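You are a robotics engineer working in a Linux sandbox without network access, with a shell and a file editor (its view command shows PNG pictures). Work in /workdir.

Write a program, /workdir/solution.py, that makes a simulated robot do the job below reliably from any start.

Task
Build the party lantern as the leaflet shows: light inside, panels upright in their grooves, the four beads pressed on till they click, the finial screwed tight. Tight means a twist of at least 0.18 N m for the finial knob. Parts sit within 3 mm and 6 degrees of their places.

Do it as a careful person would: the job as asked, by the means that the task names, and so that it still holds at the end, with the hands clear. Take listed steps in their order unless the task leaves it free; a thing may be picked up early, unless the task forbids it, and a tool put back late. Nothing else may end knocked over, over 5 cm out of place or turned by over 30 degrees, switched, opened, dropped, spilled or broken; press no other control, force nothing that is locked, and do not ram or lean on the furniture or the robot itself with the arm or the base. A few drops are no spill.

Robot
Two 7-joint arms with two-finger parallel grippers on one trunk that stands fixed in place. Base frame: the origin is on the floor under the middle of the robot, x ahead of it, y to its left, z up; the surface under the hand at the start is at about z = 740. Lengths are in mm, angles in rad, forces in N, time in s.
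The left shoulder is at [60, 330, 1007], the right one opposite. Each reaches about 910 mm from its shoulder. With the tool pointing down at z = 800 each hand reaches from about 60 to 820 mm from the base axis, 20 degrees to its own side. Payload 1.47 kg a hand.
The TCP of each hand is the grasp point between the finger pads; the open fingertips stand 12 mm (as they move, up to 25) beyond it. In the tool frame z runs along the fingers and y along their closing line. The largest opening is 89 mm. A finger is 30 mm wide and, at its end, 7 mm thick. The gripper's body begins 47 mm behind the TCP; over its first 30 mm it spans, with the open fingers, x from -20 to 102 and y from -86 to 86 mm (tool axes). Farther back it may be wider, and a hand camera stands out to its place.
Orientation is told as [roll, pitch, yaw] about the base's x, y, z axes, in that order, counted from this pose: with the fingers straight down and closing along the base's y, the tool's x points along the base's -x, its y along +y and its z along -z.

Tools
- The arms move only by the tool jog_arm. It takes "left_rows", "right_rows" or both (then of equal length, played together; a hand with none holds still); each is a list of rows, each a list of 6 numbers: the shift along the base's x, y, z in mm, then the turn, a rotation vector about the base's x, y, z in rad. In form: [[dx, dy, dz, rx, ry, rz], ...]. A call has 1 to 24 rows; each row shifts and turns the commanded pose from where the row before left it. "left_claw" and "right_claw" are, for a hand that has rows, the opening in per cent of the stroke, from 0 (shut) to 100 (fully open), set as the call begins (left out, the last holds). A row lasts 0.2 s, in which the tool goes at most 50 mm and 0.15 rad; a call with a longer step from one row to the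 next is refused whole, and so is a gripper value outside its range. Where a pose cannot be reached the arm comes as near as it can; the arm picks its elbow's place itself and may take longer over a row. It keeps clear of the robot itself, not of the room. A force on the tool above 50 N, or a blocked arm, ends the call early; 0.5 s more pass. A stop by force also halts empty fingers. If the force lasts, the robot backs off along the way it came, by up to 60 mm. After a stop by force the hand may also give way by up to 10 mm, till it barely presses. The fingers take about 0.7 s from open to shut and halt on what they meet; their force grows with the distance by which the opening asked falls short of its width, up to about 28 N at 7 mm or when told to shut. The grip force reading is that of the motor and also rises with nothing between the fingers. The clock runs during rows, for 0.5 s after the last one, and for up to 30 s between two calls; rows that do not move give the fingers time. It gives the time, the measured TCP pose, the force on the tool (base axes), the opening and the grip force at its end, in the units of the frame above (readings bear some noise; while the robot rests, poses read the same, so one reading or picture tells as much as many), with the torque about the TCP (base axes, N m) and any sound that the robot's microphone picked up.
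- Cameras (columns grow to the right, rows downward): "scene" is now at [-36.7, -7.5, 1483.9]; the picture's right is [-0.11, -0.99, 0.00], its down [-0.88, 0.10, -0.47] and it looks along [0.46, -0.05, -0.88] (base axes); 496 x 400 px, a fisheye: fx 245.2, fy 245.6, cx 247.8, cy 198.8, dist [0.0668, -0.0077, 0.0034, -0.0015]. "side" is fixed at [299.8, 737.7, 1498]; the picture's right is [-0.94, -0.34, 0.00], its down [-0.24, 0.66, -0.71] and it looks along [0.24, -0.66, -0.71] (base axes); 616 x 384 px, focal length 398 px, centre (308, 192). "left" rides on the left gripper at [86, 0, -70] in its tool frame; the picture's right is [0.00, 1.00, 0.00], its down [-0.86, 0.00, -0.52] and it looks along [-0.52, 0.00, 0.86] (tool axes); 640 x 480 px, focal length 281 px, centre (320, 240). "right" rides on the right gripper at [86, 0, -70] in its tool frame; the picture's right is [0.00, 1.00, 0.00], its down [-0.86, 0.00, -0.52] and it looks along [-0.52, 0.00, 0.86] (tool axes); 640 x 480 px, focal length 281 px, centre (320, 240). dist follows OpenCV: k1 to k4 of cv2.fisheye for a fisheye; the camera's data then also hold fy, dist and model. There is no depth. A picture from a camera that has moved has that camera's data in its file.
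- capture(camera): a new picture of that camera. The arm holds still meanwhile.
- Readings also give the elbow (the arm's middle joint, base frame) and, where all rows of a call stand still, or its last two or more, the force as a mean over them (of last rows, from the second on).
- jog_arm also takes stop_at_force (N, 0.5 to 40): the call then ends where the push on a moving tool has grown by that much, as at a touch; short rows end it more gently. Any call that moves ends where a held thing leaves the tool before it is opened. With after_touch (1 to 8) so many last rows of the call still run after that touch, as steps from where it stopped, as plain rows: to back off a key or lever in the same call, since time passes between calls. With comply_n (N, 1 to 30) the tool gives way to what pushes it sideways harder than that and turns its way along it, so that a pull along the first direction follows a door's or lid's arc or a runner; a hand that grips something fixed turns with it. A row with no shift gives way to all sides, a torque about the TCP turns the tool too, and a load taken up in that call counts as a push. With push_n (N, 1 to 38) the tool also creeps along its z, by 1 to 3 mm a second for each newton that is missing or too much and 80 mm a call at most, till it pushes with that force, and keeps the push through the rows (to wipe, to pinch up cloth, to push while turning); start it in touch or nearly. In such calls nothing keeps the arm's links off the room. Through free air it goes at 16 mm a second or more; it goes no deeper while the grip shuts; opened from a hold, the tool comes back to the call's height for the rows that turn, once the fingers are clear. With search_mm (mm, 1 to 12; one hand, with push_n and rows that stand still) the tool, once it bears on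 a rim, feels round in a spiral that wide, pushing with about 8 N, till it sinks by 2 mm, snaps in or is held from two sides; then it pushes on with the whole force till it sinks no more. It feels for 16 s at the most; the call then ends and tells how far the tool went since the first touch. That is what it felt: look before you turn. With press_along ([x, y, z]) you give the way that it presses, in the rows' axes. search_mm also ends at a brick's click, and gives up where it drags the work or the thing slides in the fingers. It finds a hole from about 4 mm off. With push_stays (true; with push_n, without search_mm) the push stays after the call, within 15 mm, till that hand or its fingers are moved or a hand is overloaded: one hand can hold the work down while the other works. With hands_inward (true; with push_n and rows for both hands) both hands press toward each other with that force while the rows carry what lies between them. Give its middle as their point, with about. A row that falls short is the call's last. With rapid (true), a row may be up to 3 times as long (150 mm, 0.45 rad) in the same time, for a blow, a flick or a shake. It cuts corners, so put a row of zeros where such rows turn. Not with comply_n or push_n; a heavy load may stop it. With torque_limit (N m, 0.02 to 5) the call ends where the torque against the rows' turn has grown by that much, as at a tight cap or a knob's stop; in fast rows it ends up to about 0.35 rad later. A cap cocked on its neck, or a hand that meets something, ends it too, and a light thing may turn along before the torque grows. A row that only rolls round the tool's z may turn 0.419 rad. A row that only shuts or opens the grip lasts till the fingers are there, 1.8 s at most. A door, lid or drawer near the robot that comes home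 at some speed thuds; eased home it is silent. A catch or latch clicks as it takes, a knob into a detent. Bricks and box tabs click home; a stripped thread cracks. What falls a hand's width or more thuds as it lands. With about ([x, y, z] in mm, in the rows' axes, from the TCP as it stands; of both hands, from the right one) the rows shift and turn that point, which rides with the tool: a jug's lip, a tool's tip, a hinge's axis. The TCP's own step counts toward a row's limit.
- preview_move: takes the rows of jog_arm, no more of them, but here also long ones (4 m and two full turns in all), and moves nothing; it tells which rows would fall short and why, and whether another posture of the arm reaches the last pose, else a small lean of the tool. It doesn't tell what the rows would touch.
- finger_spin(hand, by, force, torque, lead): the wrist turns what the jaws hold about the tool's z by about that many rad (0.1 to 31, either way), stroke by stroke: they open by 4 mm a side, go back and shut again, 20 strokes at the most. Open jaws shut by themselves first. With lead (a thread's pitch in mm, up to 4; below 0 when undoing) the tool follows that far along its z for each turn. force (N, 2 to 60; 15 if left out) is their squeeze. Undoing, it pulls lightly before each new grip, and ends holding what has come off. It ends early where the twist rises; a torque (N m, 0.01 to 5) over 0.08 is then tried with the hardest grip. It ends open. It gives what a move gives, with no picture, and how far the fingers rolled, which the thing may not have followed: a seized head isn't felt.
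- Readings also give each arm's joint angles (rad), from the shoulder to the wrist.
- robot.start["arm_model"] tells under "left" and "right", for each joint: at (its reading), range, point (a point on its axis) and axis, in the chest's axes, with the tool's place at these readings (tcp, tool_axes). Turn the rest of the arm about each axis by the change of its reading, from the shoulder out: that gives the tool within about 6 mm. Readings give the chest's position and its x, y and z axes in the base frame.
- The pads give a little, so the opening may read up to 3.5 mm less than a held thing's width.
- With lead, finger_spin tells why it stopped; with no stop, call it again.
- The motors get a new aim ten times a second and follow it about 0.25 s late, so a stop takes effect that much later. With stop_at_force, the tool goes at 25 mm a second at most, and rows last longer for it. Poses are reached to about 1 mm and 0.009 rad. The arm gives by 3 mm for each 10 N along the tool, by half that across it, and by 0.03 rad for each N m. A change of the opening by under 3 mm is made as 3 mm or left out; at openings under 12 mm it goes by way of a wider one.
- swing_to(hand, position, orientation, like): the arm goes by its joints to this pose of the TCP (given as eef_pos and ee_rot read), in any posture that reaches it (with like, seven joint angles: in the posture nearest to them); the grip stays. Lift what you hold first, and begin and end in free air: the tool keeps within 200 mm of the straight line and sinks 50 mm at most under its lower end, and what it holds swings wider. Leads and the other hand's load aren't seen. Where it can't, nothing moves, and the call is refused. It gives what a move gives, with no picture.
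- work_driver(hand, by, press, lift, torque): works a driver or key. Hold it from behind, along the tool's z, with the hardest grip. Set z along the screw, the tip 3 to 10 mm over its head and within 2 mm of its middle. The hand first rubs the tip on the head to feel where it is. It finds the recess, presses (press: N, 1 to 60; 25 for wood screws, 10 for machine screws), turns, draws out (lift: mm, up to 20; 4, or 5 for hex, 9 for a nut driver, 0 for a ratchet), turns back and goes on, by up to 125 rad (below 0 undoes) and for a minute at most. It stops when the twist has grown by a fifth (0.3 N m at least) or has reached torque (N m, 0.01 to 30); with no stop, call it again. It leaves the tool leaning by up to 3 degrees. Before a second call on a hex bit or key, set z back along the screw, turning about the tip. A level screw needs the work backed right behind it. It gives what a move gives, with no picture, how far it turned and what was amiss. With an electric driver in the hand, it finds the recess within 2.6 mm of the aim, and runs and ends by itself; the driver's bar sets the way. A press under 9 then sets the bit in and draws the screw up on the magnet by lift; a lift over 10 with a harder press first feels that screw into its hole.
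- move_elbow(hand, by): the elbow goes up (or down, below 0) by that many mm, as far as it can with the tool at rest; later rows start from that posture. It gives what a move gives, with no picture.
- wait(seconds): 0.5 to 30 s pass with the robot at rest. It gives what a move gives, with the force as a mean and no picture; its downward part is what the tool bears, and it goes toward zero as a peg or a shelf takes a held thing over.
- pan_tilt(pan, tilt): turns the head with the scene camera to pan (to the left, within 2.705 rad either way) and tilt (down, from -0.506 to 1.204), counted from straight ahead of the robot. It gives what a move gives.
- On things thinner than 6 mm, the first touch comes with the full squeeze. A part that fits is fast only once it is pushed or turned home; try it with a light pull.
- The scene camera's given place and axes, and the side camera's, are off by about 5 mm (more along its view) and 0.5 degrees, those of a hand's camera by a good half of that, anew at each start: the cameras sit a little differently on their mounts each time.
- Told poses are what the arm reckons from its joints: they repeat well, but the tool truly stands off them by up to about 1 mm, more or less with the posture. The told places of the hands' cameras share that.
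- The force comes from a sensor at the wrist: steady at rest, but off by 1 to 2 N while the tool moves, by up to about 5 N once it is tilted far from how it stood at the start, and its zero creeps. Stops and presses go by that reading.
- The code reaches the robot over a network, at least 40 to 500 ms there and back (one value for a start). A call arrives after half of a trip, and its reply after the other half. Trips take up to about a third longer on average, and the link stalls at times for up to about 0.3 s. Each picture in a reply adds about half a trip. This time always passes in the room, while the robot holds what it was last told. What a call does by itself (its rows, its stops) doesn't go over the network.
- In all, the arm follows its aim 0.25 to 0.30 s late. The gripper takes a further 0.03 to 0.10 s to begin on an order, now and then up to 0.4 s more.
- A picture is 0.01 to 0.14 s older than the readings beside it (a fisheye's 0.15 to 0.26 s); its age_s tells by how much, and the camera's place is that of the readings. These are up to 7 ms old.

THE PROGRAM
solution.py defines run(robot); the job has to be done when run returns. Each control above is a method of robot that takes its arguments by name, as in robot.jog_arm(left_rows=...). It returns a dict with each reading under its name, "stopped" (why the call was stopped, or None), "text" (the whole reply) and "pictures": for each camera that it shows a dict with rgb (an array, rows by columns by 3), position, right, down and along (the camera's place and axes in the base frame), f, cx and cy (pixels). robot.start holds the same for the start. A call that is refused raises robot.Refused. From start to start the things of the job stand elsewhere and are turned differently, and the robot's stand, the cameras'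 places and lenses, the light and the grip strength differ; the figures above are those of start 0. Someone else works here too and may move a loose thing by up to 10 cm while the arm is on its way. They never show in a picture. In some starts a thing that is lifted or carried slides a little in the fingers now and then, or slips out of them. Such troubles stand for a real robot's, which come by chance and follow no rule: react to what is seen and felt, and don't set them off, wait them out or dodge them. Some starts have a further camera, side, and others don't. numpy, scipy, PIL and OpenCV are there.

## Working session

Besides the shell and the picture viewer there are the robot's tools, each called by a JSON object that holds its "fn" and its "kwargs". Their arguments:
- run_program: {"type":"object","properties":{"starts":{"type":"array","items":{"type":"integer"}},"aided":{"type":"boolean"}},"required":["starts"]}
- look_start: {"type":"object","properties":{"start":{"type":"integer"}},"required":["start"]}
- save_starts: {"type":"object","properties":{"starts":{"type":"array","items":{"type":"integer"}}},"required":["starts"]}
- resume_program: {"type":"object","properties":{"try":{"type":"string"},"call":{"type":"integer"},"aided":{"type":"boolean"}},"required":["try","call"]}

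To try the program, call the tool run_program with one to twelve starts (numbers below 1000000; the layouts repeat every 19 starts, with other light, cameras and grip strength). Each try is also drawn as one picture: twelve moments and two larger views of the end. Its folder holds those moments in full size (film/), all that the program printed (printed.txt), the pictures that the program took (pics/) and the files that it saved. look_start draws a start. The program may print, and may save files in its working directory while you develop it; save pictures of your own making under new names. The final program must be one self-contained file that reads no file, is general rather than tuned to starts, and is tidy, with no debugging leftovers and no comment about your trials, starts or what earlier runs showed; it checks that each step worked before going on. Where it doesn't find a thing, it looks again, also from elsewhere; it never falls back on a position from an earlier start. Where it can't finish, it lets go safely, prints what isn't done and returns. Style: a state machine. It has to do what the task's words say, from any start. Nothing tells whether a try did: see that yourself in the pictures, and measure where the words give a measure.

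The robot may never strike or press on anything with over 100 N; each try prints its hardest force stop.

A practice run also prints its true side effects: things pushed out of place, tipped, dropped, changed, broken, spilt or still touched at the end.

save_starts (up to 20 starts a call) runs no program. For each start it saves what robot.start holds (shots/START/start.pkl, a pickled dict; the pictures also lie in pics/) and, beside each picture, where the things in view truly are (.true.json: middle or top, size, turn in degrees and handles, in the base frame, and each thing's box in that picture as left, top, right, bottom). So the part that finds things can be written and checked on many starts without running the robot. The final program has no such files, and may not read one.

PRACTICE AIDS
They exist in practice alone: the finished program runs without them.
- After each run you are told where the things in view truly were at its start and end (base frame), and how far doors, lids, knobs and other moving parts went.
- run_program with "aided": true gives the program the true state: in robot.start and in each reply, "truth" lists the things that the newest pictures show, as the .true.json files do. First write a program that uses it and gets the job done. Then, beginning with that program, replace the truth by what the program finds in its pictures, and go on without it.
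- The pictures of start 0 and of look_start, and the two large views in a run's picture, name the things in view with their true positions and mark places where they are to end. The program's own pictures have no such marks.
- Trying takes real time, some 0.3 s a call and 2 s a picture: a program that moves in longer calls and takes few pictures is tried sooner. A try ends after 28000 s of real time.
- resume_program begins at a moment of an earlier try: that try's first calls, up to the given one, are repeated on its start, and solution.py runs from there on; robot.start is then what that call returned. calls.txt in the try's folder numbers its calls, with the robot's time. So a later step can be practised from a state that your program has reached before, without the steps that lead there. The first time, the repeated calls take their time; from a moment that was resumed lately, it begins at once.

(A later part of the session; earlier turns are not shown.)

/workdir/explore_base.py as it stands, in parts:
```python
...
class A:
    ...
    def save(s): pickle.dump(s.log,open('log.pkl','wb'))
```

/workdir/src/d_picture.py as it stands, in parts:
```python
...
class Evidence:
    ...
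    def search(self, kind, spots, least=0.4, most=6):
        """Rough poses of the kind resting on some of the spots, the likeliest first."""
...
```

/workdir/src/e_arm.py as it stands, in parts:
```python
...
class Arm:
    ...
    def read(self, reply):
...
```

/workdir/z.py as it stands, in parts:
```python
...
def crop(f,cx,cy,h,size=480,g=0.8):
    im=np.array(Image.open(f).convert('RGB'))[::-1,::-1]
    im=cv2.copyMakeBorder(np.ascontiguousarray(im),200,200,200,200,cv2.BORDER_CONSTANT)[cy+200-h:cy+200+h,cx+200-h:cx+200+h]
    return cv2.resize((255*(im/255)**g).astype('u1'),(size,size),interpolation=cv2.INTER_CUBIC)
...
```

```bash
cd /workdir && grep -n "FORCED\|TROUBLE\|LOST" runs/022_start1/log.txt | cut -c1-150 | head -12; n=$(grep -n "the arm was blocked" runs/022_start1/log.txt | head -1 | cut -d: -f1); c=$(sed -n ${n}p runs/022_start1/log.txt | awk '{print $1}'); echo $c; python3 lg.py 022_start1 $((c-45)) $((c+4)) -w 175
```

```text
301:     FORCED DROP panel 0.81 (486.2,76.1,919.3 y126.6 t0.1)
304:     TROUBLE forced drop
390:     FORCED DROP panel 0.82 (414.8,124.4,919.4 y158.5 t0.4)
393:     TROUBLE forced drop
506:     TROUBLE the left arm was stopped: stopped in row 18 (left hand): the arm was blocked; the commanded pose is now the measured one
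596:     TROUBLE the right arm fell short of its pose
604:     TROUBLE the left arm was stopped: stopped in row 8 (left hand): the held thing left the tool; the commanded pose is now the measured one
648:     TROUBLE there is no way to take the panel
654:     LOST panel
789:     TROUBLE there is no way to take the panel
809:     TROUBLE there is no way to take the panel
827:     TROUBLE there is no way to take the panel
244
# 022_start1
199 L[0.795 0 0 0 0 0]x1 -> t395.7 [329.0 98.5 823.4] [-0.888 0.178 2.2] F[-2.3 0.3 0.9] T[-0.07 -0.15 -0.16] o17.7
200 L[0 0 0 0.007 0 -0]x1 -> t396.7 [328.9 98.4 823.3] [-0.895 0.171 2.2] F[-2.4 0.4 0.9] T[-0.09 -0.15 -0.17] o17.7
201 L[22.4 11.8 -19.6 0 0 0]x16 saf=4 -> t400.8 [351.5 109.6 804.2] [-0.893 0.171 2.2] F[-2.4 0.6 0.9] T[-0.09 -0.16 -0.18] o17.7
 track panel (442.8,151.6,749.9 y143.2 t61.1) 0.57 171 moved 0.16
== grasp call 202 clock 401 real 2045 cpu 88 panel 11 tries 4
203 L[0 0 0 0 0 0]x1 c0.00 -> t402.5 [352.1 110.4 806.2] [-0.911 0.176 2.2] F[-2.7 2.2 4.7] T[0.09 -0.7 0.03] o6.0
204 L[0 0 28.0 0 0 0]x2 saf=20 -> t404.5 [351.4 109.9 831.6] [-0.894 0.17 2.2] F[-2.3 0.5 0.6] T[-0.08 -0.14 -0.18] o3.7
205 L[-1.3 -0.143 20.3 -0.007 0 -0.003]x1 -> t405.6 [350.4 109.5 851.6] [-0.888 0.175 2.2] F[-1.8 1.4 0] T[-0.07 -0.14 -0.14] o3.7
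 held (9.9,-0.0,116.1 y0.0 t20.1) 0.88 0.54 97
== carry call 206 clock 406 real 2094 cpu 88 panel 11 tries 4
207 L[114.5 139.3 176.4 -1.1 -0.019 2.0]x24 -> t411.7 [464.0 248.4 1028.7] [0.021 0.286 -1.7] F[-1.4 1.0 0.2] T[-0.17 -0.22 -0.07] o3.7
208 L[12.1 14.7 -100.0 -0.02 0.018 0.215]x6 -> t413.9 [475.7 262.7 928.2] [0.007 0.269 -1.5] F[-0.8 0.8 0.2] T[-0.13 -0.13 -0.02] o3.7
209 L[1.8 1.9 0 0 0 -0]x1 -> t415.0 [478.3 264.8 928.8] [0.007 0.269 -1.5] F[-1.0 0.7 0.2] T[-0.12 -0.16 -0.04] o3.7
210 L[0 0 -35.0 0 0 0]x1 saf=6 -> t417.2 [477.9 264.8 893.9] [0.007 0.269 -1.5] F[-0.7 0.9 0.1] T[-0.14 -0.12 -0.02] o3.7
== find_slot call 210 clock 417 real 2152 cpu 88 panel 11 tries 4
 held (8.9,-0.1,115.7 y0.3 t20.0) 0.80 0.45 183
 rack (475.4,305.3,749.0 y91.9 t0.0) (475.1,304.3,749.2 y91.6 t0.0) 0.96 74
212 L[-0.496 0.15 -0.182 0 0 -0.004]x1 -> t419.1 [477.8 264.7 893.8] [0.007 0.269 -1.5] F[-1.0 0.9 0] T[-0.14 -0.15 -0.03] o3.7
213 L[-0.802 0 -0.011 0 0.007 0]x1 -> t420.1 [476.6 265.1 893.2] [-0.003 0.271 -1.5] F[-0.6 0.7 0.1] T[-0.12 -0.12 -0.02] o3.7
214 L[0.743 0 0 0 -0 0]x1 -> t421.2 [476.8 265.0 893.4] [-0.001 0.271 -1.5] F[-0.8 0.6 -0.1] T[-0.1 -0.12 -0.02] o3.7
 held (8.9,-0.7,115.8 y0.2 t20.1) 0.70 0.66 231
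 rack (475.1,304.3,749.0 y91.6 t0.0) (475.0,304.3,749.1 y91.5 t0.0) 0.87 108
216 L[0.466 -0.058 0.103 -0 -0.007 -0.002]x1 -> t423.2 [478.1 264.7 893.6] [0.007 0.269 -1.5] F[-1.1 0.9 -0.1] T[-0.13 -0.17 -0.04] o3.7
217 L[-0.607 0 -0.014 0 0.007 -0]x1 -> t424.2 [476.7 265.0 893.3] [-0.004 0.269 -1.5] F[-1.0 0.9 0] T[-0.14 -0.15 -0.03] o3.7
218 L[1.2 0 0 -0 -0 0]x1 -> t425.3 [478.2 264.8 893.4] [-0.004 0.269 -1.5] F[-0.9 0.6 0.1] T[-0.1 -0.14 -0.03] o3.7
== enter call 218 clock 425 real 2191 cpu 89 panel 11 tries 4
219 L[0 0 -24.0 0 0 0]x24 saf=3 -> t429.3 [479.0 264.5 881.0] [-0.004 0.271 -1.5] F[-1.2 0.9 0.7] T[-0.08 -0.15 -0.02] o3.7 STOP stopped in row 16 (left hand): the force on th
 crept [0 0] 18.81 [-1.2 0.9 0.7] [-0.08 -0.15 -0.02]
220 L[0 0 -11.0 0 0 0]x11 saf=3 -> t430.8 [479.3 264.1 880.8] [-0.003 0.272 -1.5] F[-1.2 1.1 1.0] T[-0.08 -0.14 -0.03] o3.7 STOP stopped in row 4 (left hand): the force on the
 crept [0 0] 18.65 [-1.2 1.1 1.0] [-0.08 -0.14 -0.03]
221 L[0.8 0.021 4.0 0 0 0]x3 -> t432.3 [478.9 264.9 884.9] [-0.002 0.269 -1.5] F[-0.8 0.9 -0.1] T[-0.13 -0.13 -0.03] o3.7
222 L[0 0 -15.0 0 0 0]x15 saf=3 -> t434.5 [479.1 264.5 880.5] [-0.001 0.274 -1.5] F[-1.2 0.9 0.3] T[-0.14 -0.15 -0.03] o3.7 STOP stopped in row 7 (left hand): the force on the
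 crept [0 0.8] 18.43 [-1.2 0.9 0.3] [-0.14 -0.15 -0.03]
223 L[0 0 -11.0 0 0 0]x11 saf=3 -> t436.0 [479.3 264.3 880.3] [-0.001 0.274 -1.5] F[-1.1 0.8 0.6] T[-0.06 -0.13 -0.02] o3.7 STOP stopped in row 3 (left hand): the force on the
 crept [0 0.8] 18.23 [-1.1 0.8 0.6] [-0.06 -0.13 -0.02]
224 L[-1.6 -0.042 4.0 0 0 0]x3 -> t437.4 [477.1 265.1 883.6] [-0.004 0.265 -1.5] F[-1.0 0.8 -0.4] T[-0.1 -0.16 -0.04] o3.7
225 L[0 0 -14.0 0 0 0]x14 saf=3 -> t441.1 [477.4 264.8 870.5] [-0.003 0.265 -1.5] F[-0.9 1.3 -0.1] T[-0.18 -0.14 -0.03] o3.7
 crept [-0 -0.8] 8.07 [-0.9 1.3 -0.1] [-0.18 -0.14 -0.03]
== leave_in_rack call 225 clock 441 real 2307 cpu 89 panel 11 tries 4
226 L[0 0 -8.0 0 0 0]x8 saf=3 -> t443.7 [477.6 264.5 863.0] [-0.004 0.267 -1.5] F[-0.8 1.0 0.4] T[-0.12 -0.11 -0.02] o3.7 STOP stopped in row 8 (left hand): the force on the t
227 L[0 0 0 0 0 0]x1 c20.22 -> t445.0 [477.5 264.5 863.0] [-0.004 0.267 -1.5] F[-0.7 0.8 0.1] T[-0.11 -0.11 -0.02] o17.9
228 L[0 0 55.0 0 0 0]x2 -> t446.2 [476.9 264.1 918.6] [-0.002 0.265 -1.5] F[-0.5 0.8 0.1] T[-0.11 -0.08 -0.02] o17.9
== choose call 228 clock 446 real 2350 cpu 89 panel 11 tries 4
== inspect call 228 clock 446 real 2350 cpu 89 panel 11 tries 4
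229 L[1.7 29.3 -79.0 -0.265 -0.044 0.244]x6 c100.00 -> t448.3 [479.2 293.9 839.6] [0 0.005 -1.3] F[-0.5 0 -0.1] T[0.01 -0.08 -0.01] o88.8
231 L[8.0 17.4 60.0 -0 -0 -1.6]x17 c100.00 -> t453.0 [486.9 310.7 899.1] [0.004 0.002 -2.9] F[-0.5 0.2 -0.1] T[-0.02 -0.08 0] o88.8
 inspected panel (480.0,302.4,749.3 y92.0 t6.4) 0.80 0.89 headroom -0.18
== choose call 232 clock 453 real 2370 cpu 90 panel 11 tries 4
 plan panel left 0.83 lean 0.00 0.00 (471.4,302.5,825.3 y-88.0 t6.4) (432.8,71.6,844.7 y-178.7 t0.1) ok
== approach call 234 clock 453 real 2375 cpu 90 panel 11 tries 4
235 L[-15.2 -8.9 -1.9 -0.074 -0.111 1.3]x12 c20.22 -> t458.3 [472.0 301.6 897.4] [0.112 -0.003 -1.5] F[-0.6 0.4 -0.1] T[-0.05 -0.09 0] o17.7
 track panel (480.2,303.4,749.3 y91.6 t6.4) 0.70 133 moved 1.03
== reach call 236 clock 458 real 2385 cpu 90 panel 11 tries 5
237 L[0.27 1.1 0.001 -0 0 -0.007]x1 -> t459.9 [472.0 303.0 897.3] [0.112 -0.004 -1.5] F[-0.5 0.2 -0.2] T[-0.03 -0.08 0] o17.7
238 L[0 0 -71.8 0 0 0]x5 saf=6 -> t463.9 [472.1 303.0 825.1] [0.112 -0.004 -1.5] F[-0.8 0.2 -0.1] T[-0.03 -0.12 0] o17.7
 track panel (479.9,304.9,748.7 y91.8 t6.4) 0.60 261 moved 1.58
== grasp call 239 clock 464 real 2400 cpu 90 panel 11 tries 5
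240 L[0 0 0 0 0 0]x1 c0.00 -> t465.7 [471.1 303.2 825.0] [0.089 -0.004 -1.5] F[-3.0 0.4 0.7] T[-0.05 0.62 0.08] o3.9
241 L[0 0 28.0 0 0 0]x2 saf=20 -> t468.4 [471.7 303.4 852.8] [0.099 -0.009 -1.5] F[0 1.9 -12.9] T[-0.51 0.72 -0.04] o3.9
242 L[-0.3 1.5 43.8 -0 -0.022 0.003]x1 -> t469.5 [470.7 303.9 895.5] [0.115 -0.009 -1.5] F[-1.1 -1.7 -13.5] T[-0.52 0.85 0] o4.8
 held (0.2,-1.2,78.0 y-0.5 t1.5) 0.70 0.06 277
== carry call 243 clock 470 real 2460 cpu 90 panel 11 tries 5
244 L[-40.2 -232.7 118.0 0.065 0.09 -1.6]x18 -> t474.9 [449.9 92.2 1053.0] [0.26 0.187 -2.8] F[1.9 -9.6 -13.3] T[-2.1 -0.81 2.2] o44.4 STOP stopped in row 18 (left hand): the 
 TROUBLE the left arm was stopped: stopped in row 18 (left hand): the arm was blocked; the commanded pose is now the measured one
== recover call 244 clock 475 real 2559 cpu 90 panel 11 tries 6
245 L[0 0 0 0 0 0]x1 c20.22 -> t476.0 [450.1 95.1 1054.1] [0.267 0.185 -2.8] F[1.1 -5.8 -11.5] T[-2.0 -0.88 1.9] o44.9 TEXT heard: thud / stops so far: 1
246 L[0 0 55.0 0 0 0]x2 -> t477.2 [449.5 94.3 1108.1] [0.248 0.183 -2.8] F[1.3 -5.0 -12.1] T[-1.5 -0.76 1.6] o44.4 TEXT heard: thud / stops so far: 1
== choose call 246 clock 477 real 2614 cpu 90 panel 11 tries 6
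== search call 246 clock 477 real 2614 cpu 90 panel 11 tries 6
247 L[39.4 2.8 -164.0 0.187 0.258 -0.015]x8 c100.00 -> t480.5 [486.5 98.7 941.3] [-0.052 -0.054 -2.9] F[-0.5 0.2 0.1] T[-0.03 -0.08 0.01] o88.8 TEXT heard: thud, thud, thud / 
248 L[2.8 0 2.7 -0.035 -0.066 0.046]x1 c100.00 -> t482.4 [489.6 98.9 943.6] [0.004 0 -2.8] F[-0.3 0 -0.2] T[0 -0.04 0.01] o88.8 TEXT stops so far: 1
```

View /workdir/runs/022_start1/film.png

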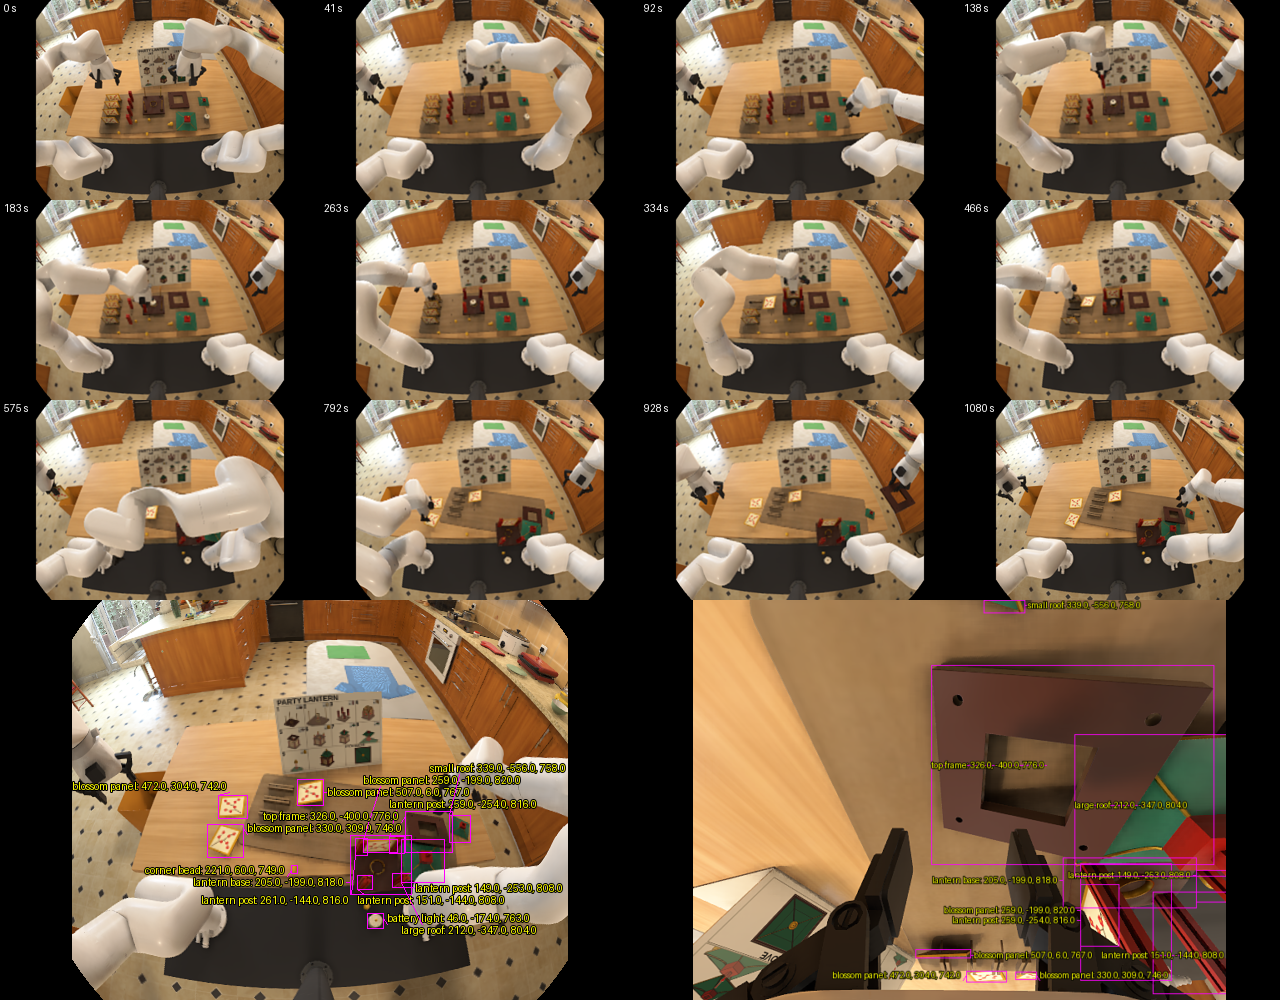

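```bash
cd /workdir && cat > t33.py <<'EOF'
import glob,re,numpy as np,collections
R=collections.defaultdict(list)
for f in sorted(glob.glob('runs/0[12][0-9]*/log.txt')):
    if f<'runs/017': continue
    L=open(f).read().split('\n'); prev=None; hist=[]
    for i,l in enumerate(L):
        if l.startswith('=='): kind=' '.join(l.split()[10:-3])
        m=re.search(r' F\[(.*?)\] T\[(.*?)\]',l)
        if m:
            F=np.array(m[1].split(),float); hist.append(F)
            if 'stop_at_force=20' in l and 'x2' in l: R[kind].append((round(float(np.linalg.norm(F-hist[-3])),1),round(float(np.linalg.norm(hist[-2]-hist[-3])),1),f.split('/')[1],l.split()[0],'STOP' in l))
for k,v in R.items():
    v.sort(reverse=True); print(k,len(v),'median',v[len(v)//2][:2],v[:4],'max at closing',max(x[1] for x in v))
EOF
python3 t33.py; for s in 2 3; do echo; echo start $s; grep -h "FORCED\|TROUBLE\|LOST\|inspected\|found panel" runs/022_start$s/log.txt | cut -c1-120 | uniq | head -24; done
```

```text
light 53 median (0.5, 0.1) [(0.8, 0.5, '018_start14', '33', False), (0.7, 0.4, '017_start37', '33', False), (0.7, 0.3, '019_start61', '37', False), (0.7, 0.3, '018_start9', '35', False)] max at closing 0.7
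post 183 median (0.5, 0.3) [(1.0, 0.3, '018_start0', '185', False), (1.0, 0.2, '022_start4', '57', False), (1.0, 0.1, '019_start67', '73', False), (1.0, 0.1, '019_start66', '55', False)] max at closing 1.0
panel 205 median (0.5, 2.5) [(12.9, 2.3, '022_start1', '241', False), (3.3, 4.8, '022_start6', '482', False), (3.0, 3.8, '022_start5', '426', False), (2.9, 4.0, '022_start6', '376', False)] max at closing 7.9
top frame 41 median (1.4, 0.6) [(2.6, 0.5, '017_start39', '241', False), (2.1, 0.2, '022_start1', '450', False), (2.0, 0.3, '022_start7', '243', False), (2.0, 0.1, '017_start26', '304', False)] max at closing 7.8
bead 149 median (0.4, 0.1) [(1.0, 0.8, '017_start39', '379', False), (1.0, 0.1, '017_start36', '334', False), (0.9, 0.7, '017_start33', '333', False), (0.9, 0.1, '018_start11', '264', False)] max at closing 2.2
large roof 36 median (1.8, 0.5) [(2.2, 0.3, '019_start69', '360', False), (2.1, 0.6, '017_start35', '377', False), (2.1, 0.5, '022_start3', '408', False), (2.1, 0.5, '022_start13', '510', False)] max at closing 0.9
small roof 33 median (0.5, 1.2) [(0.8, 0.2, '019_start63', '441', False), (0.7, 0.3, '022_start11', '590', False), (0.7, 0.3, '018_start4', '437', False), (0.7, 0.3, '017_start37', '404', False)] max at closing 2.8
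finial 55 median (0.4, 0.7) [(2.4, 0.3, '017_start24', '697', False), (0.7, 2.8, '017_start39', '450', False), (0.7, 0.3, '019_start66', '434', False), (0.6, 0.4, '017_start36', '417', False)] max at closing 3.2

start 2
     inspected light (358.8,-332.0,748.6 y9.1 t26.7) 0.83 0.58 headroom 0.10
     FORCED DROP panel 0.10 (477.3,335.8,918.9 y-89.9 t0.2)
     TROUBLE forced drop
     found panel (479.7,335.7,749.0 y90.3 t0.0) 0.91
     FORCED DROP panel 0.41 (424.0,283.5,917.2 y109.7 t0.3)
     TROUBLE forced drop
     found panel (410.9,255.6,757.1 y154.3 t76.2) 0.99
     inspected panel (537.8,336.2,748.3 y89.9 t3.8) 0.76 0.84 headroom -0.87
     FORCED DROP panel 0.44 (370.6,231.0,919.3 y-158.2 t0.5)
     TROUBLE forced drop
     found panel (379.9,262.3,759.5 y-154.2 t75.5) 0.94
     inspected panel (411.8,263.9,759.0 y161.8 t77.6) 0.66 0.88 headroom -2.54
     inspected panel (539.1,338.6,748.7 y90.3 t2.0) 0.87 0.71 headroom -0.38
     found panel (412.6,239.8,763.4 y-116.0 t86.5) 0.99
     inspected panel (412.8,239.8,763.6 y-116.3 t86.5) 0.99 0.93 headroom -0.19
     inspected panel (360.0,329.3,748.8 y90.4 t4.0) 0.89 0.82 headroom -0.49
     FORCED DROP panel 0.09 (360.5,327.6,853.5 y-89.6 t4.0)
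     TROUBLE forced drop
     found panel (348.3,326.9,767.1 y90.8 t105.4) 0.97
     inspected panel (348.7,327.3,768.9 y90.2 t105.6) 0.97 0.93 headroom -0.20
     TROUBLE there is no way to take the panel
     inspected panel (348.6,327.1,768.7 y90.2 t105.6) 0.97 0.93 headroom -0.46
     TROUBLE there is no way to take the panel
     inspected panel (348.6,327.2,768.6 y90.5 t105.6) 0.96 0.93 headroom -0.66

start 3
     inspected light (286.6,-373.2,746.7 y11.1 t19.4) 0.81 0.79 headroom 0.42
     FORCED DROP panel 0.10 (482.0,300.8,918.6 y-90.7 t0.3)
     TROUBLE forced drop
     found panel (494.4,299.8,768.7 y-91.2 t106.9) 0.98
     FORCED DROP panel 1.00 (434.8,71.1,919.1 y-179.7 t0.2)
     TROUBLE forced drop
     TROUBLE the panel has left the fingers
     found panel (289.8,294.7,749.3 y85.6 t89.2) 0.95
     inspected panel (289.3,295.5,751.5 y87.0 t90.6) 0.96 0.93 headroom -0.07
     inspected panel (493.3,300.1,768.1 y-90.1 t105.4) 0.99 0.87 headroom -0.86
     TROUBLE there is no way to take the panel
     inspected panel (289.5,295.4,752.0 y87.3 t90.5) 0.87 0.93 headroom 0.48
     TROUBLE there is no way to take the panel
     inspected panel (493.3,299.8,768.2 y-89.7 t105.5) 0.99 0.90 headroom -0.92
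     TROUBLE there is no way to take the panel
     TROUBLE the left arm fell short of its pose
     inspected panel (289.1,295.3,750.4 y87.0 t90.3) 0.95 0.93 headroom -0.98
     TROUBLE there is no way to take the panel
     LOST panel
     TROUBLE there is no way to take the panel
     inspected panel (289.3,295.4,750.8 y87.2 t90.4) 0.99 0.93 headroom -0.60
     TROUBLE there is no way to take the panel
     inspected panel (289.4,295.3,751.1 y87.0 t90.4) 0.97 0.93 headroom -0.52
     TROUBLE there is no way to take the panel
```

```bash
cd /workdir && python3 - <<'EOF'
from PIL import Image
ims=[Image.open(f'runs/022_start{s}/film.png').crop((0,600,1280,1000)) for s in (2,3,7,11)]
W=Image.new('RGB',(1280,1600))
for i,m in enumerate(ims): W.paste(m,(0,400*i))
W.save('v/a.png')
EOF
```

```text
(no output)
```

View /workdir/v/a.png

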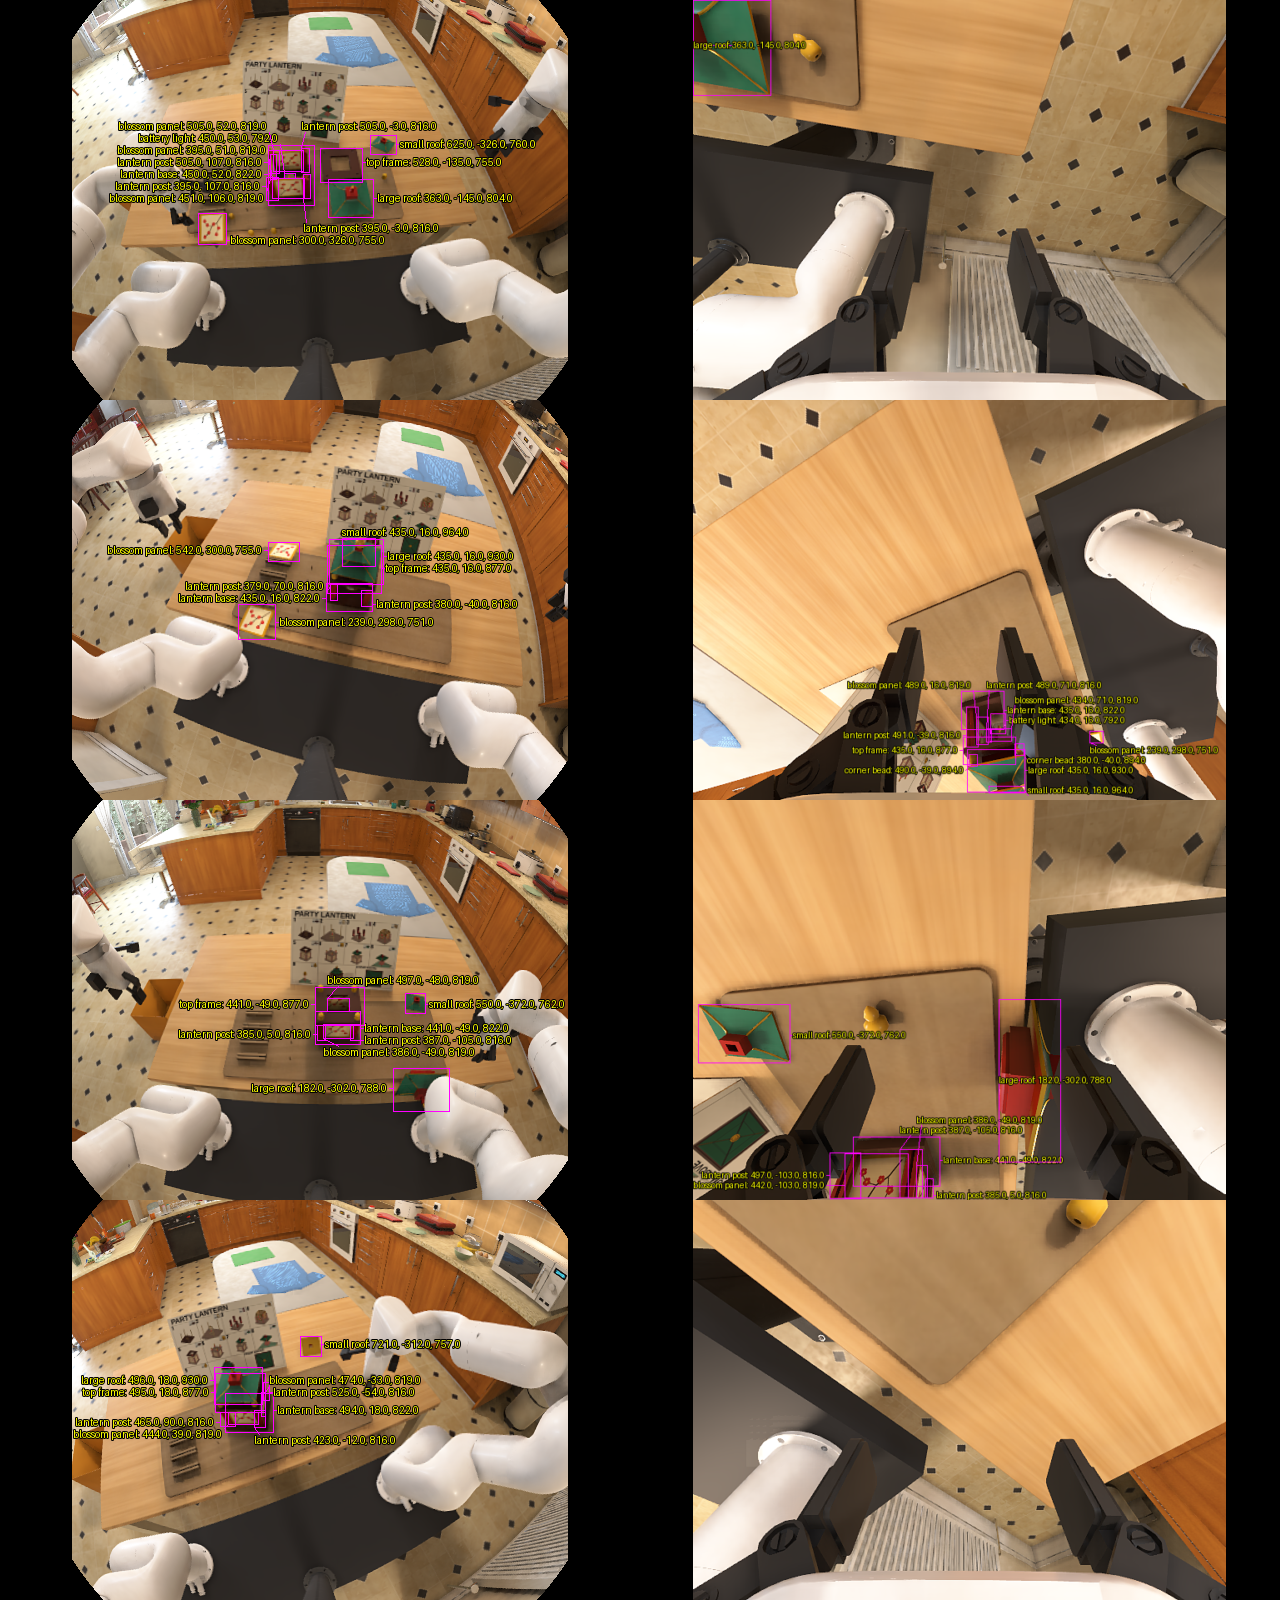

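```bash
cd /workdir && for s in 10 11; do echo; echo start $s; grep -h "FORCED\|TROUBLE\|LOST\|inspected bead\|found bead\|== draw\|== tick_off.*bead" runs/022_start$s/log.txt | cut -c1-110 | uniq | sed -n '4,42p'; done
```

```text
start 10
     found bead (438.9,-42.1,749.0 y174.1 t90.0) 0.61
== draw_lantern call 24 clock 53 real 396 cpu 60 light 17 tries 0
     FORCED DROP top frame 0.53 (649.7,-143.4,918.0 y-145.4 t0.3)
     TROUBLE forced drop
     FORCED DROP bead 0.53 (529.0,250.4,918.7 y-156.1 t0.2)
     TROUBLE forced drop
     found bead (523.5,272.2,758.0 y24.2 t90.0) 0.89
== tick_off call 328 clock 614 real 3055 cpu 81 bead 7 tries 5
     inspected bead (426.9,74.0,740.0 y3.7 t0.0) 0.78 0.89 headroom 0.00
     FORCED DROP bead 0.27 (426.5,74.9,929.1 y-176.3 t0.4)
     TROUBLE forced drop
     inspected bead (528.1,269.7,764.9 y45.8 t51.1) 0.87 0.80 headroom -0.68
     inspected bead (438.6,-42.0,749.0 y177.9 t90.0) 0.87 0.89 headroom 0.00
     inspected bead (648.6,-151.6,749.0 y2.2 t0.0) 0.91 0.89 headroom 0.00
== tick_off call 405 clock 757 real 3567 cpu 106 bead 6 tries 4
     TROUBLE there is no way to take the bead
     inspected bead (527.8,269.7,764.9 y44.4 t53.4) 0.87 0.80 headroom -0.32
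     TROUBLE there is no way to take the bead
     inspected bead (527.7,269.6,764.7 y44.4 t55.3) 0.86 0.80 headroom -0.24
     TROUBLE there is no way to take the bead
     inspected bead (527.9,270.0,764.8 y44.5 t51.6) 0.87 0.79 headroom -0.78
     TROUBLE there is no way to take the bead
     inspected bead (527.8,269.8,764.8 y44.7 t51.4) 0.88 0.79 headroom -0.72
     TROUBLE there is no way to take the bead
     LOST bead
     TROUBLE the bead was not found
     LOST bead
     FORCED DROP large roof 0.94 (615.5,25.1,928.2 y-88.3 t0.2)
     TROUBLE forced drop
     FORCED DROP small roof 0.13 (737.5,-383.9,887.0 y150.0 t8.5)
     TROUBLE forced drop

start 11
     found bead (308.1,291.5,758.0 y59.6 t90.0) 0.74
     FORCED DROP bead 0.69 (463.1,75.8,917.6 y-175.9 t0.3)
     TROUBLE forced drop
     inspected bead (276.4,-15.3,740.0 y-7.0 t0.0) 0.87 0.86 headroom 0.00
== tick_off call 292 clock 551 real 2747 cpu 82 bead 7 tries 5
     inspected bead (309.3,296.1,749.0 y-0.2 t0.0) 0.92 0.94 headroom 0.00
     TROUBLE the bead stops 18 mm short of its place
     TROUBLE the bead stops 19 mm short of its place
     TROUBLE the bead stops 18 mm short of its place
== tick_off call 366 clock 731 real 4334 cpu 89 bead 6 tries 6
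     inspected bead (283.6,84.0,749.0 y175.8 t90.0) 0.90 0.88 headroom 0.00
     inspected bead (576.0,-125.8,749.0 y47.2 t0.0) 0.96 0.93 headroom 0.00
     FORCED DROP bead 0.70 (484.6,-56.8,926.9 y178.4 t0.4)
     TROUBLE forced drop
     found bead (450.5,-112.3,749.0 y-6.4 t0.0) 0.75
== tick_off call 454 clock 911 real 5010 cpu 120 bead 5 tries 6
     TROUBLE the bead was not found
     LOST bead
     FORCED DROP large roof 0.49 (392.1,-152.9,927.4 y-92.5 t0.2)
     TROUBLE forced drop
     FORCED DROP small roof 0.26 (678.7,-393.1,962.9 y-123.8 t0.2)
     TROUBLE forced drop
     TROUBLE the small roof was not found
     LOST small roof
```

```bash
cd /workdir && for s in 12 15; do echo; echo start $s; n=$(grep -n FORCED runs/022_start$s/log.txt | tail -1 | cut -d: -f1); tail -n +$n runs/022_start$s/log.txt | grep -v "jog_arm\|capture\|preview" | cut -c1-150 | head -34; done; python3 - <<'EOF'
from PIL import Image
ims=[Image.open(f'runs/022_start{s}/film.png').crop((0,600,1280,1000)) for s in (12,15)]
W=Image.new('RGB',(1280,800))
for i,m in enumerate(ims): W.paste(m,(0,400*i))
W.save('v/a.png')
EOF
```

```text
start 12
     FORCED DROP top frame 0.81 (528.3,76.7,918.5 y124.6 t0.4)
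     TROUBLE forced drop
== recover call 238 clock 502 real 2686 cpu 82 top frame 8 tries 2
== check call 240 clock 505 real 2693 cpu 82 top frame 8 tries 2
     lantern (512.9,134.7,748.5 y13.3 t0.0) 0.49 349
     checked (-0.2,0.3,0.5 y0.4 t0.1) 0.16 314
     lantern (513.9,133.7,749.6 y13.1 t0.0) 0.42 307
     checked (-0.4,-0.7,-2.8 y-0.7 t0.2) 0.23 320
== choose call 243 clock 509 real 2708 cpu 82 top frame 8 tries 3
== inspect call 243 clock 509 real 2708 cpu 82 top frame 8 tries 3
     candidate top frame (512.8,133.9,918.8 y103.0 t0.2) (519.3,134.9,769.0 y103.2 t0.0) 0.39 234 -0.16
== choose call 247 clock 516 real 2729 cpu 83 top frame 8 tries 4
== search call 247 clock 516 real 2729 cpu 83 top frame 8 tries 4
     candidate top frame (480.8,77.9,769.0 y37.5 t0.0) (480.2,79.8,769.0 y35.1 t0.0) 0.45 248 0.63
     candidate top frame (508.8,77.9,769.0 y0.0 t0.0) (506.8,76.7,769.0 y-2.1 t0.0) 0.30 190 0.44
     candidate top frame (604.8,201.9,749.0 y0.0 t0.0) (605.8,200.5,749.0 y-0.7 t0.0) 0.28 150 0.53
     candidate top frame (596.8,169.9,749.0 y22.5 t0.0) (598.2,170.1,749.0 y21.7 t0.0) 0.32 151 0.46
     candidate top frame (456.8,117.9,769.0 y30.0 t0.0) (453.7,117.2,769.0 y35.2 t0.0) 0.49 170 0.44
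     candidate top frame (460.8,117.9,769.0 y37.5 t0.0) (457.1,112.2,769.0 y35.2 t0.0) 0.45 233 0.49
     candidate top frame (428.8,121.9,749.0 y45.0 t0.0) (440.2,122.9,749.0 y36.1 t0.0) 0.41 134 0.42
     candidate top frame (444.8,137.9,769.0 y15.0 t0.0) (444.4,137.8,749.0 y17.1 t0.0) 0.31 118 0.24
     candidate top frame (476.8,81.9,769.0 y45.0 t0.0) (477.6,83.3,769.0 y36.8 t0.0) 0.38 360 0.36
     candidate top frame (440.8,113.9,749.0 y22.5 t0.0) (440.0,124.6,749.0 y35.1 t0.0) 0.60 131 0.44
     candidate top frame (459.0,-101.5,749.0 y82.5 t0.0) (457.9,-102.6,749.0 y80.7 t0.0) 0.20 132 0.41
     candidate top frame (443.0,-109.5,749.0 y67.5 t0.0) (441.2,-112.8,749.0 y66.5 t0.0) 0.22 103 0.36
     candidate top frame (551.0,-41.5,749.0 y0.0 t0.0) (551.3,-39.5,749.0 y0.4 t0.0) 0.23 224 0.42
     candidate top frame (531.0,166.5,769.0 y7.5 t0.0) (531.9,164.2,769.0 y5.2 t0.0) 0.34 61 0.32
     candidate top frame (439.0,-93.5,749.0 y75.0 t0.0) (437.7,-92.7,749.0 y73.5 t0.0) 0.19 173 0.41
279 swing_to hand=left position=[300.0, 500.0, 1090.0] orientation=[0.0, 0.0, -1.82270428251527] like=[0.05, -0.72, -0.44, 2.23, -0.28, 1.58, 1.032591
284 swing_to hand=left position=[300.0, 500.0, 1090.0] orientation=[0.0, 0.0, 2.872813273676446] like=[0.05, -0.72, -0.44, 2.23, -0.28, 1.58, -0.55507
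     TROUBLE the top frame was not found
     LOST top frame

start 15
     FORCED DROP large roof 0.87 (562.3,-23.0,927.6 y177.6 t0.7)
     TROUBLE forced drop
== recover call 431 clock 755 real 3599 cpu 104 large roof 3 tries 2
== check call 433 clock 758 real 3611 cpu 104 large roof 3 tries 2
     lantern (579.7,10.7,749.0 y-4.2 t0.1) 0.66 150
     checked (0.8,-0.1,14.0 y1.2 t0.5) 0.24 282
     lantern (579.6,11.4,749.0 y-4.1 t0.1) 0.89 113
     checked (1.3,0.1,-2.0 y1.0 t0.8) 0.20 274
== choose call 436 clock 762 real 3622 cpu 104 large roof 3 tries 3
== inspect call 436 clock 762 real 3622 cpu 104 large roof 3 tries 3
     candidate large roof (577.8,10.7,927.3 y176.2 t1.0) (580.2,12.7,769.0 y176.0 t0.0) 0.12 222 0.20
== choose call 440 clock 769 real 3636 cpu 105 large roof 3 tries 4
== search call 440 clock 769 real 3636 cpu 105 large roof 3 tries 4
     TROUBLE the right arm fell short of its pose
     LOST large roof
```

View /workdir/v/a.png

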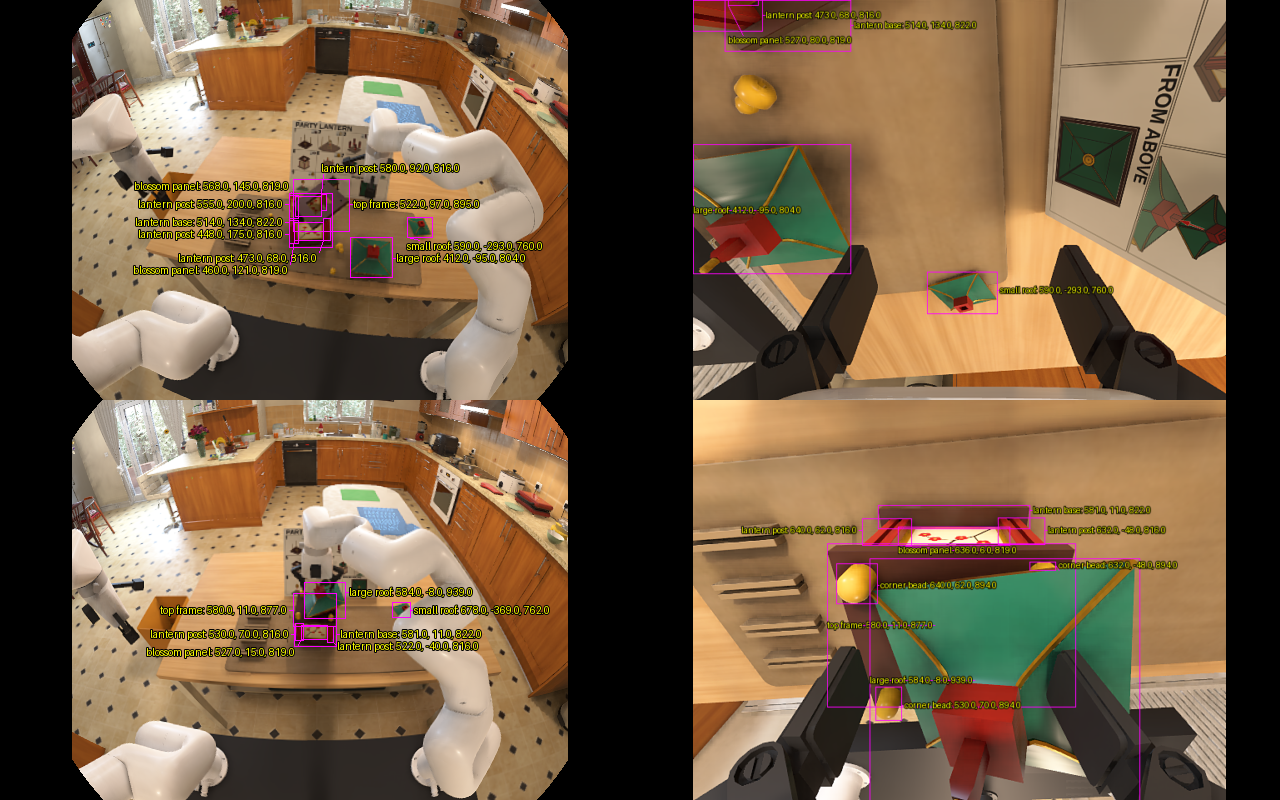

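```bash
cd /workdir; ls; wc -l src/*; ls runs | tail -15
```

```text
build.py
cal1.py
cal2.py
cal3.py
cal9.pkl
colstat.py
dims.py
e1.py
e2.py
ed.py
ex1.py
ex2.py
ex3.py
ex4.py
ex5.py
explore_base.py
fit1.py
fit2.py
lg.py
lib.py
mk_ex.py
mkdrops.py
mont.py
mounts.pkl
ortho.py
parts_fit.py
pics
runs
shots
show.py
solution.py
src
src_old
src_v2
src_v3
src_v4
src_v5
src_v6
start0
t1.py
t10.py
t11.py
t12.py
t13.py
t14.py
t15.py
t16.py
t17.py
t18.py
t19.py
t2.py
t20.py
t21.py
t22.py
t23.py
t24.py
t25.py
t26.py
t27.py
t28.py
t29.py
t3.py
t30.py
t31.py
t32.py
t33.py
t4.py
t5.py
t6.py
t7.py
t8.py
t9.py
t_cal.py
t_plan.py
t_run.py
tt.py
tt2.py
v
x_drops.py
x_press.py
z.py
zz.py
   111 src/a_head.py
   136 src/b_shape.py
   292 src/c_parts.py
   366 src/d_picture.py
   213 src/e_arm.py
   288 src/f_scene.py
   320 src/g_plan.py
   621 src/h_build.py
    77 src/z_dev.py
  2424 total
019_start73
020_start73
021_start73
022_start1
022_start10
022_start11
022_start12
022_start13
022_start15
022_start2
022_start3
022_start4
022_start5
022_start6
022_start7
```

```bash
cd /workdir; cat src/a_head.py; cat build.py
```

```text
"""Builds the party lantern in the order of its leaflet.

The hand cameras find the parts: colour marks give a rough pose, and a fit of the part's
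edges gives the exact one.  A state machine (Builder) then takes each part through
choose, approach, grasp, carry, seat, fasten, release and check.

Lengths are in mm and angles in rad.  A pose is a 4x4 matrix; a part's own frame has
its origin in the middle of its foot and z along its axis.
"""
import functools
import heapq
import itertools
import math
from collections import Counter, namedtuple

import cv2
import numpy as np
from scipy.spatial import ConvexHull
from scipy.spatial.transform import Rotation

# ------------------------------------------------------------------ poses

X, Y, Z = np.eye(3)
DOWN = np.diag([-1.0, 1.0, -1.0])       # the tool's axes with the fingers straight down
QUARTER, HALF, FULL = math.pi / 2, math.pi, 2 * math.pi


def unit(v):
    return np.asarray(v, float) / (np.linalg.norm(v) + 1e-12)


def turn(vector):
    return cv2.Rodrigues(np.asarray(vector, float))[0]


def turn_of(matrix):
    return Rotation.from_matrix(matrix).as_rotvec()


def pose(position=(0, 0, 0), axes=None):
    result = np.eye(4)
    result[:3, 3] = position
    if axes is not None:
        result[:3, :3] = axes
    return result


def inverse(p):
    return pose(-p[:3, :3].T @ p[:3, 3], p[:3, :3].T)


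def apply(p, points):
    return np.asarray(points, float) @ p[:3, :3].T + p[:3, 3]


def shifted(p, shift):
    return pose(p[:3, 3] + shift, p[:3, :3])


def nudged(p, step, axes=np.eye(3)):
    """The pose shifted by step[:3] and turned about its origin by step[3:6], both in axes."""
    return pose(p[:3, 3] + axes @ step[:3], turn(axes @ step[3:6]) @ p[:3, :3])


def step_between(a, b):
    """The shift and the turn, in the base's axes, that take the pose a to b."""
    return np.r_[b[:3, 3] - a[:3, 3], turn_of(b[:3, :3] @ a[:3, :3].T)]


def gap_between(a, b):
    """How far apart two poses are: a distance and an angle."""
    step = step_between(a, b)
    return np.linalg.norm(step[:3]), np.linalg.norm(step[3:])


def raised(p, height):
    return shifted(p, Z * height)


def upright(position, yaw=0.0):
    return pose(position, turn(Z * yaw))


def yaw_of(p):
    return np.arctan2(p[..., 1, 0] - p[..., 0, 1], p[..., 0, 0] + p[..., 1, 1])


def tilt_of(p):
    return math.acos(np.clip(p[2, 2], -1, 1))


def rotation_onto(a, b):
    """The least turn that takes the direction a to b."""
    return unit(np.cross(a, b)) * math.acos(np.clip(unit(a) @ unit(b), -1, 1))


def wrap(angle, period=FULL):
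    return (angle + period / 2) % period - period / 2


def heading(angle):
    return np.array([math.cos(angle), math.sin(angle), 0.0])


def apart(a, b):
    """The level distance of two poses."""
    return float(np.linalg.norm(a[:2, 3] - b[:2, 3]))


def ramp(value, zero, one):
    return np.clip((value - zero) / (one - zero), 0, 1)
"""build.py [final] [--stop EXPR] [--resume RUN CALL [STATE]] [--patch CODE]"""
import glob,sys,argparse,pickle,base64
a=argparse.ArgumentParser(); a.add_argument('final',nargs='?'); a.add_argument('--stop',default='False'); a.add_argument('--resume',nargs='+'); a.add_argument('--patch',default='pass'); a.add_argument('--extra'); a=a.parse_args()
s=''.join(open(f).read() for f in sorted(glob.glob('/workdir/src/[a-y]_*.py')))
if a.final: s=''.join(l for l in s.splitlines(True) if not l.rstrip().endswith('#dev'))
else:
    s+=open('/workdir/src/z_dev.py').read()+f'def STOP(b): return {a.stop}\ndef PATCH(b):\n    {a.patch}\n'
    if a.resume:
        R=[]
        for item in a.resume:
            run,call,*name=item.split(':'); S=pickle.load(open(f'/workdir/runs/{run}/states.pkl','rb')); k=[k for k in S if k[0]==int(call) and (not name or k[1]==name[0])][0]; print(run,k)
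            R.append((k[0],base64.b64encode(S[k])))
        s+=f'RESUME={R!r}\n'
    else: s+='RESUME=None\n'
    if a.extra: s+=open(a.extra).read()
compile(s,'solution.py','exec'); open('/workdir/solution.py','w').write(s); print(len(s.splitlines()),'lines')
```

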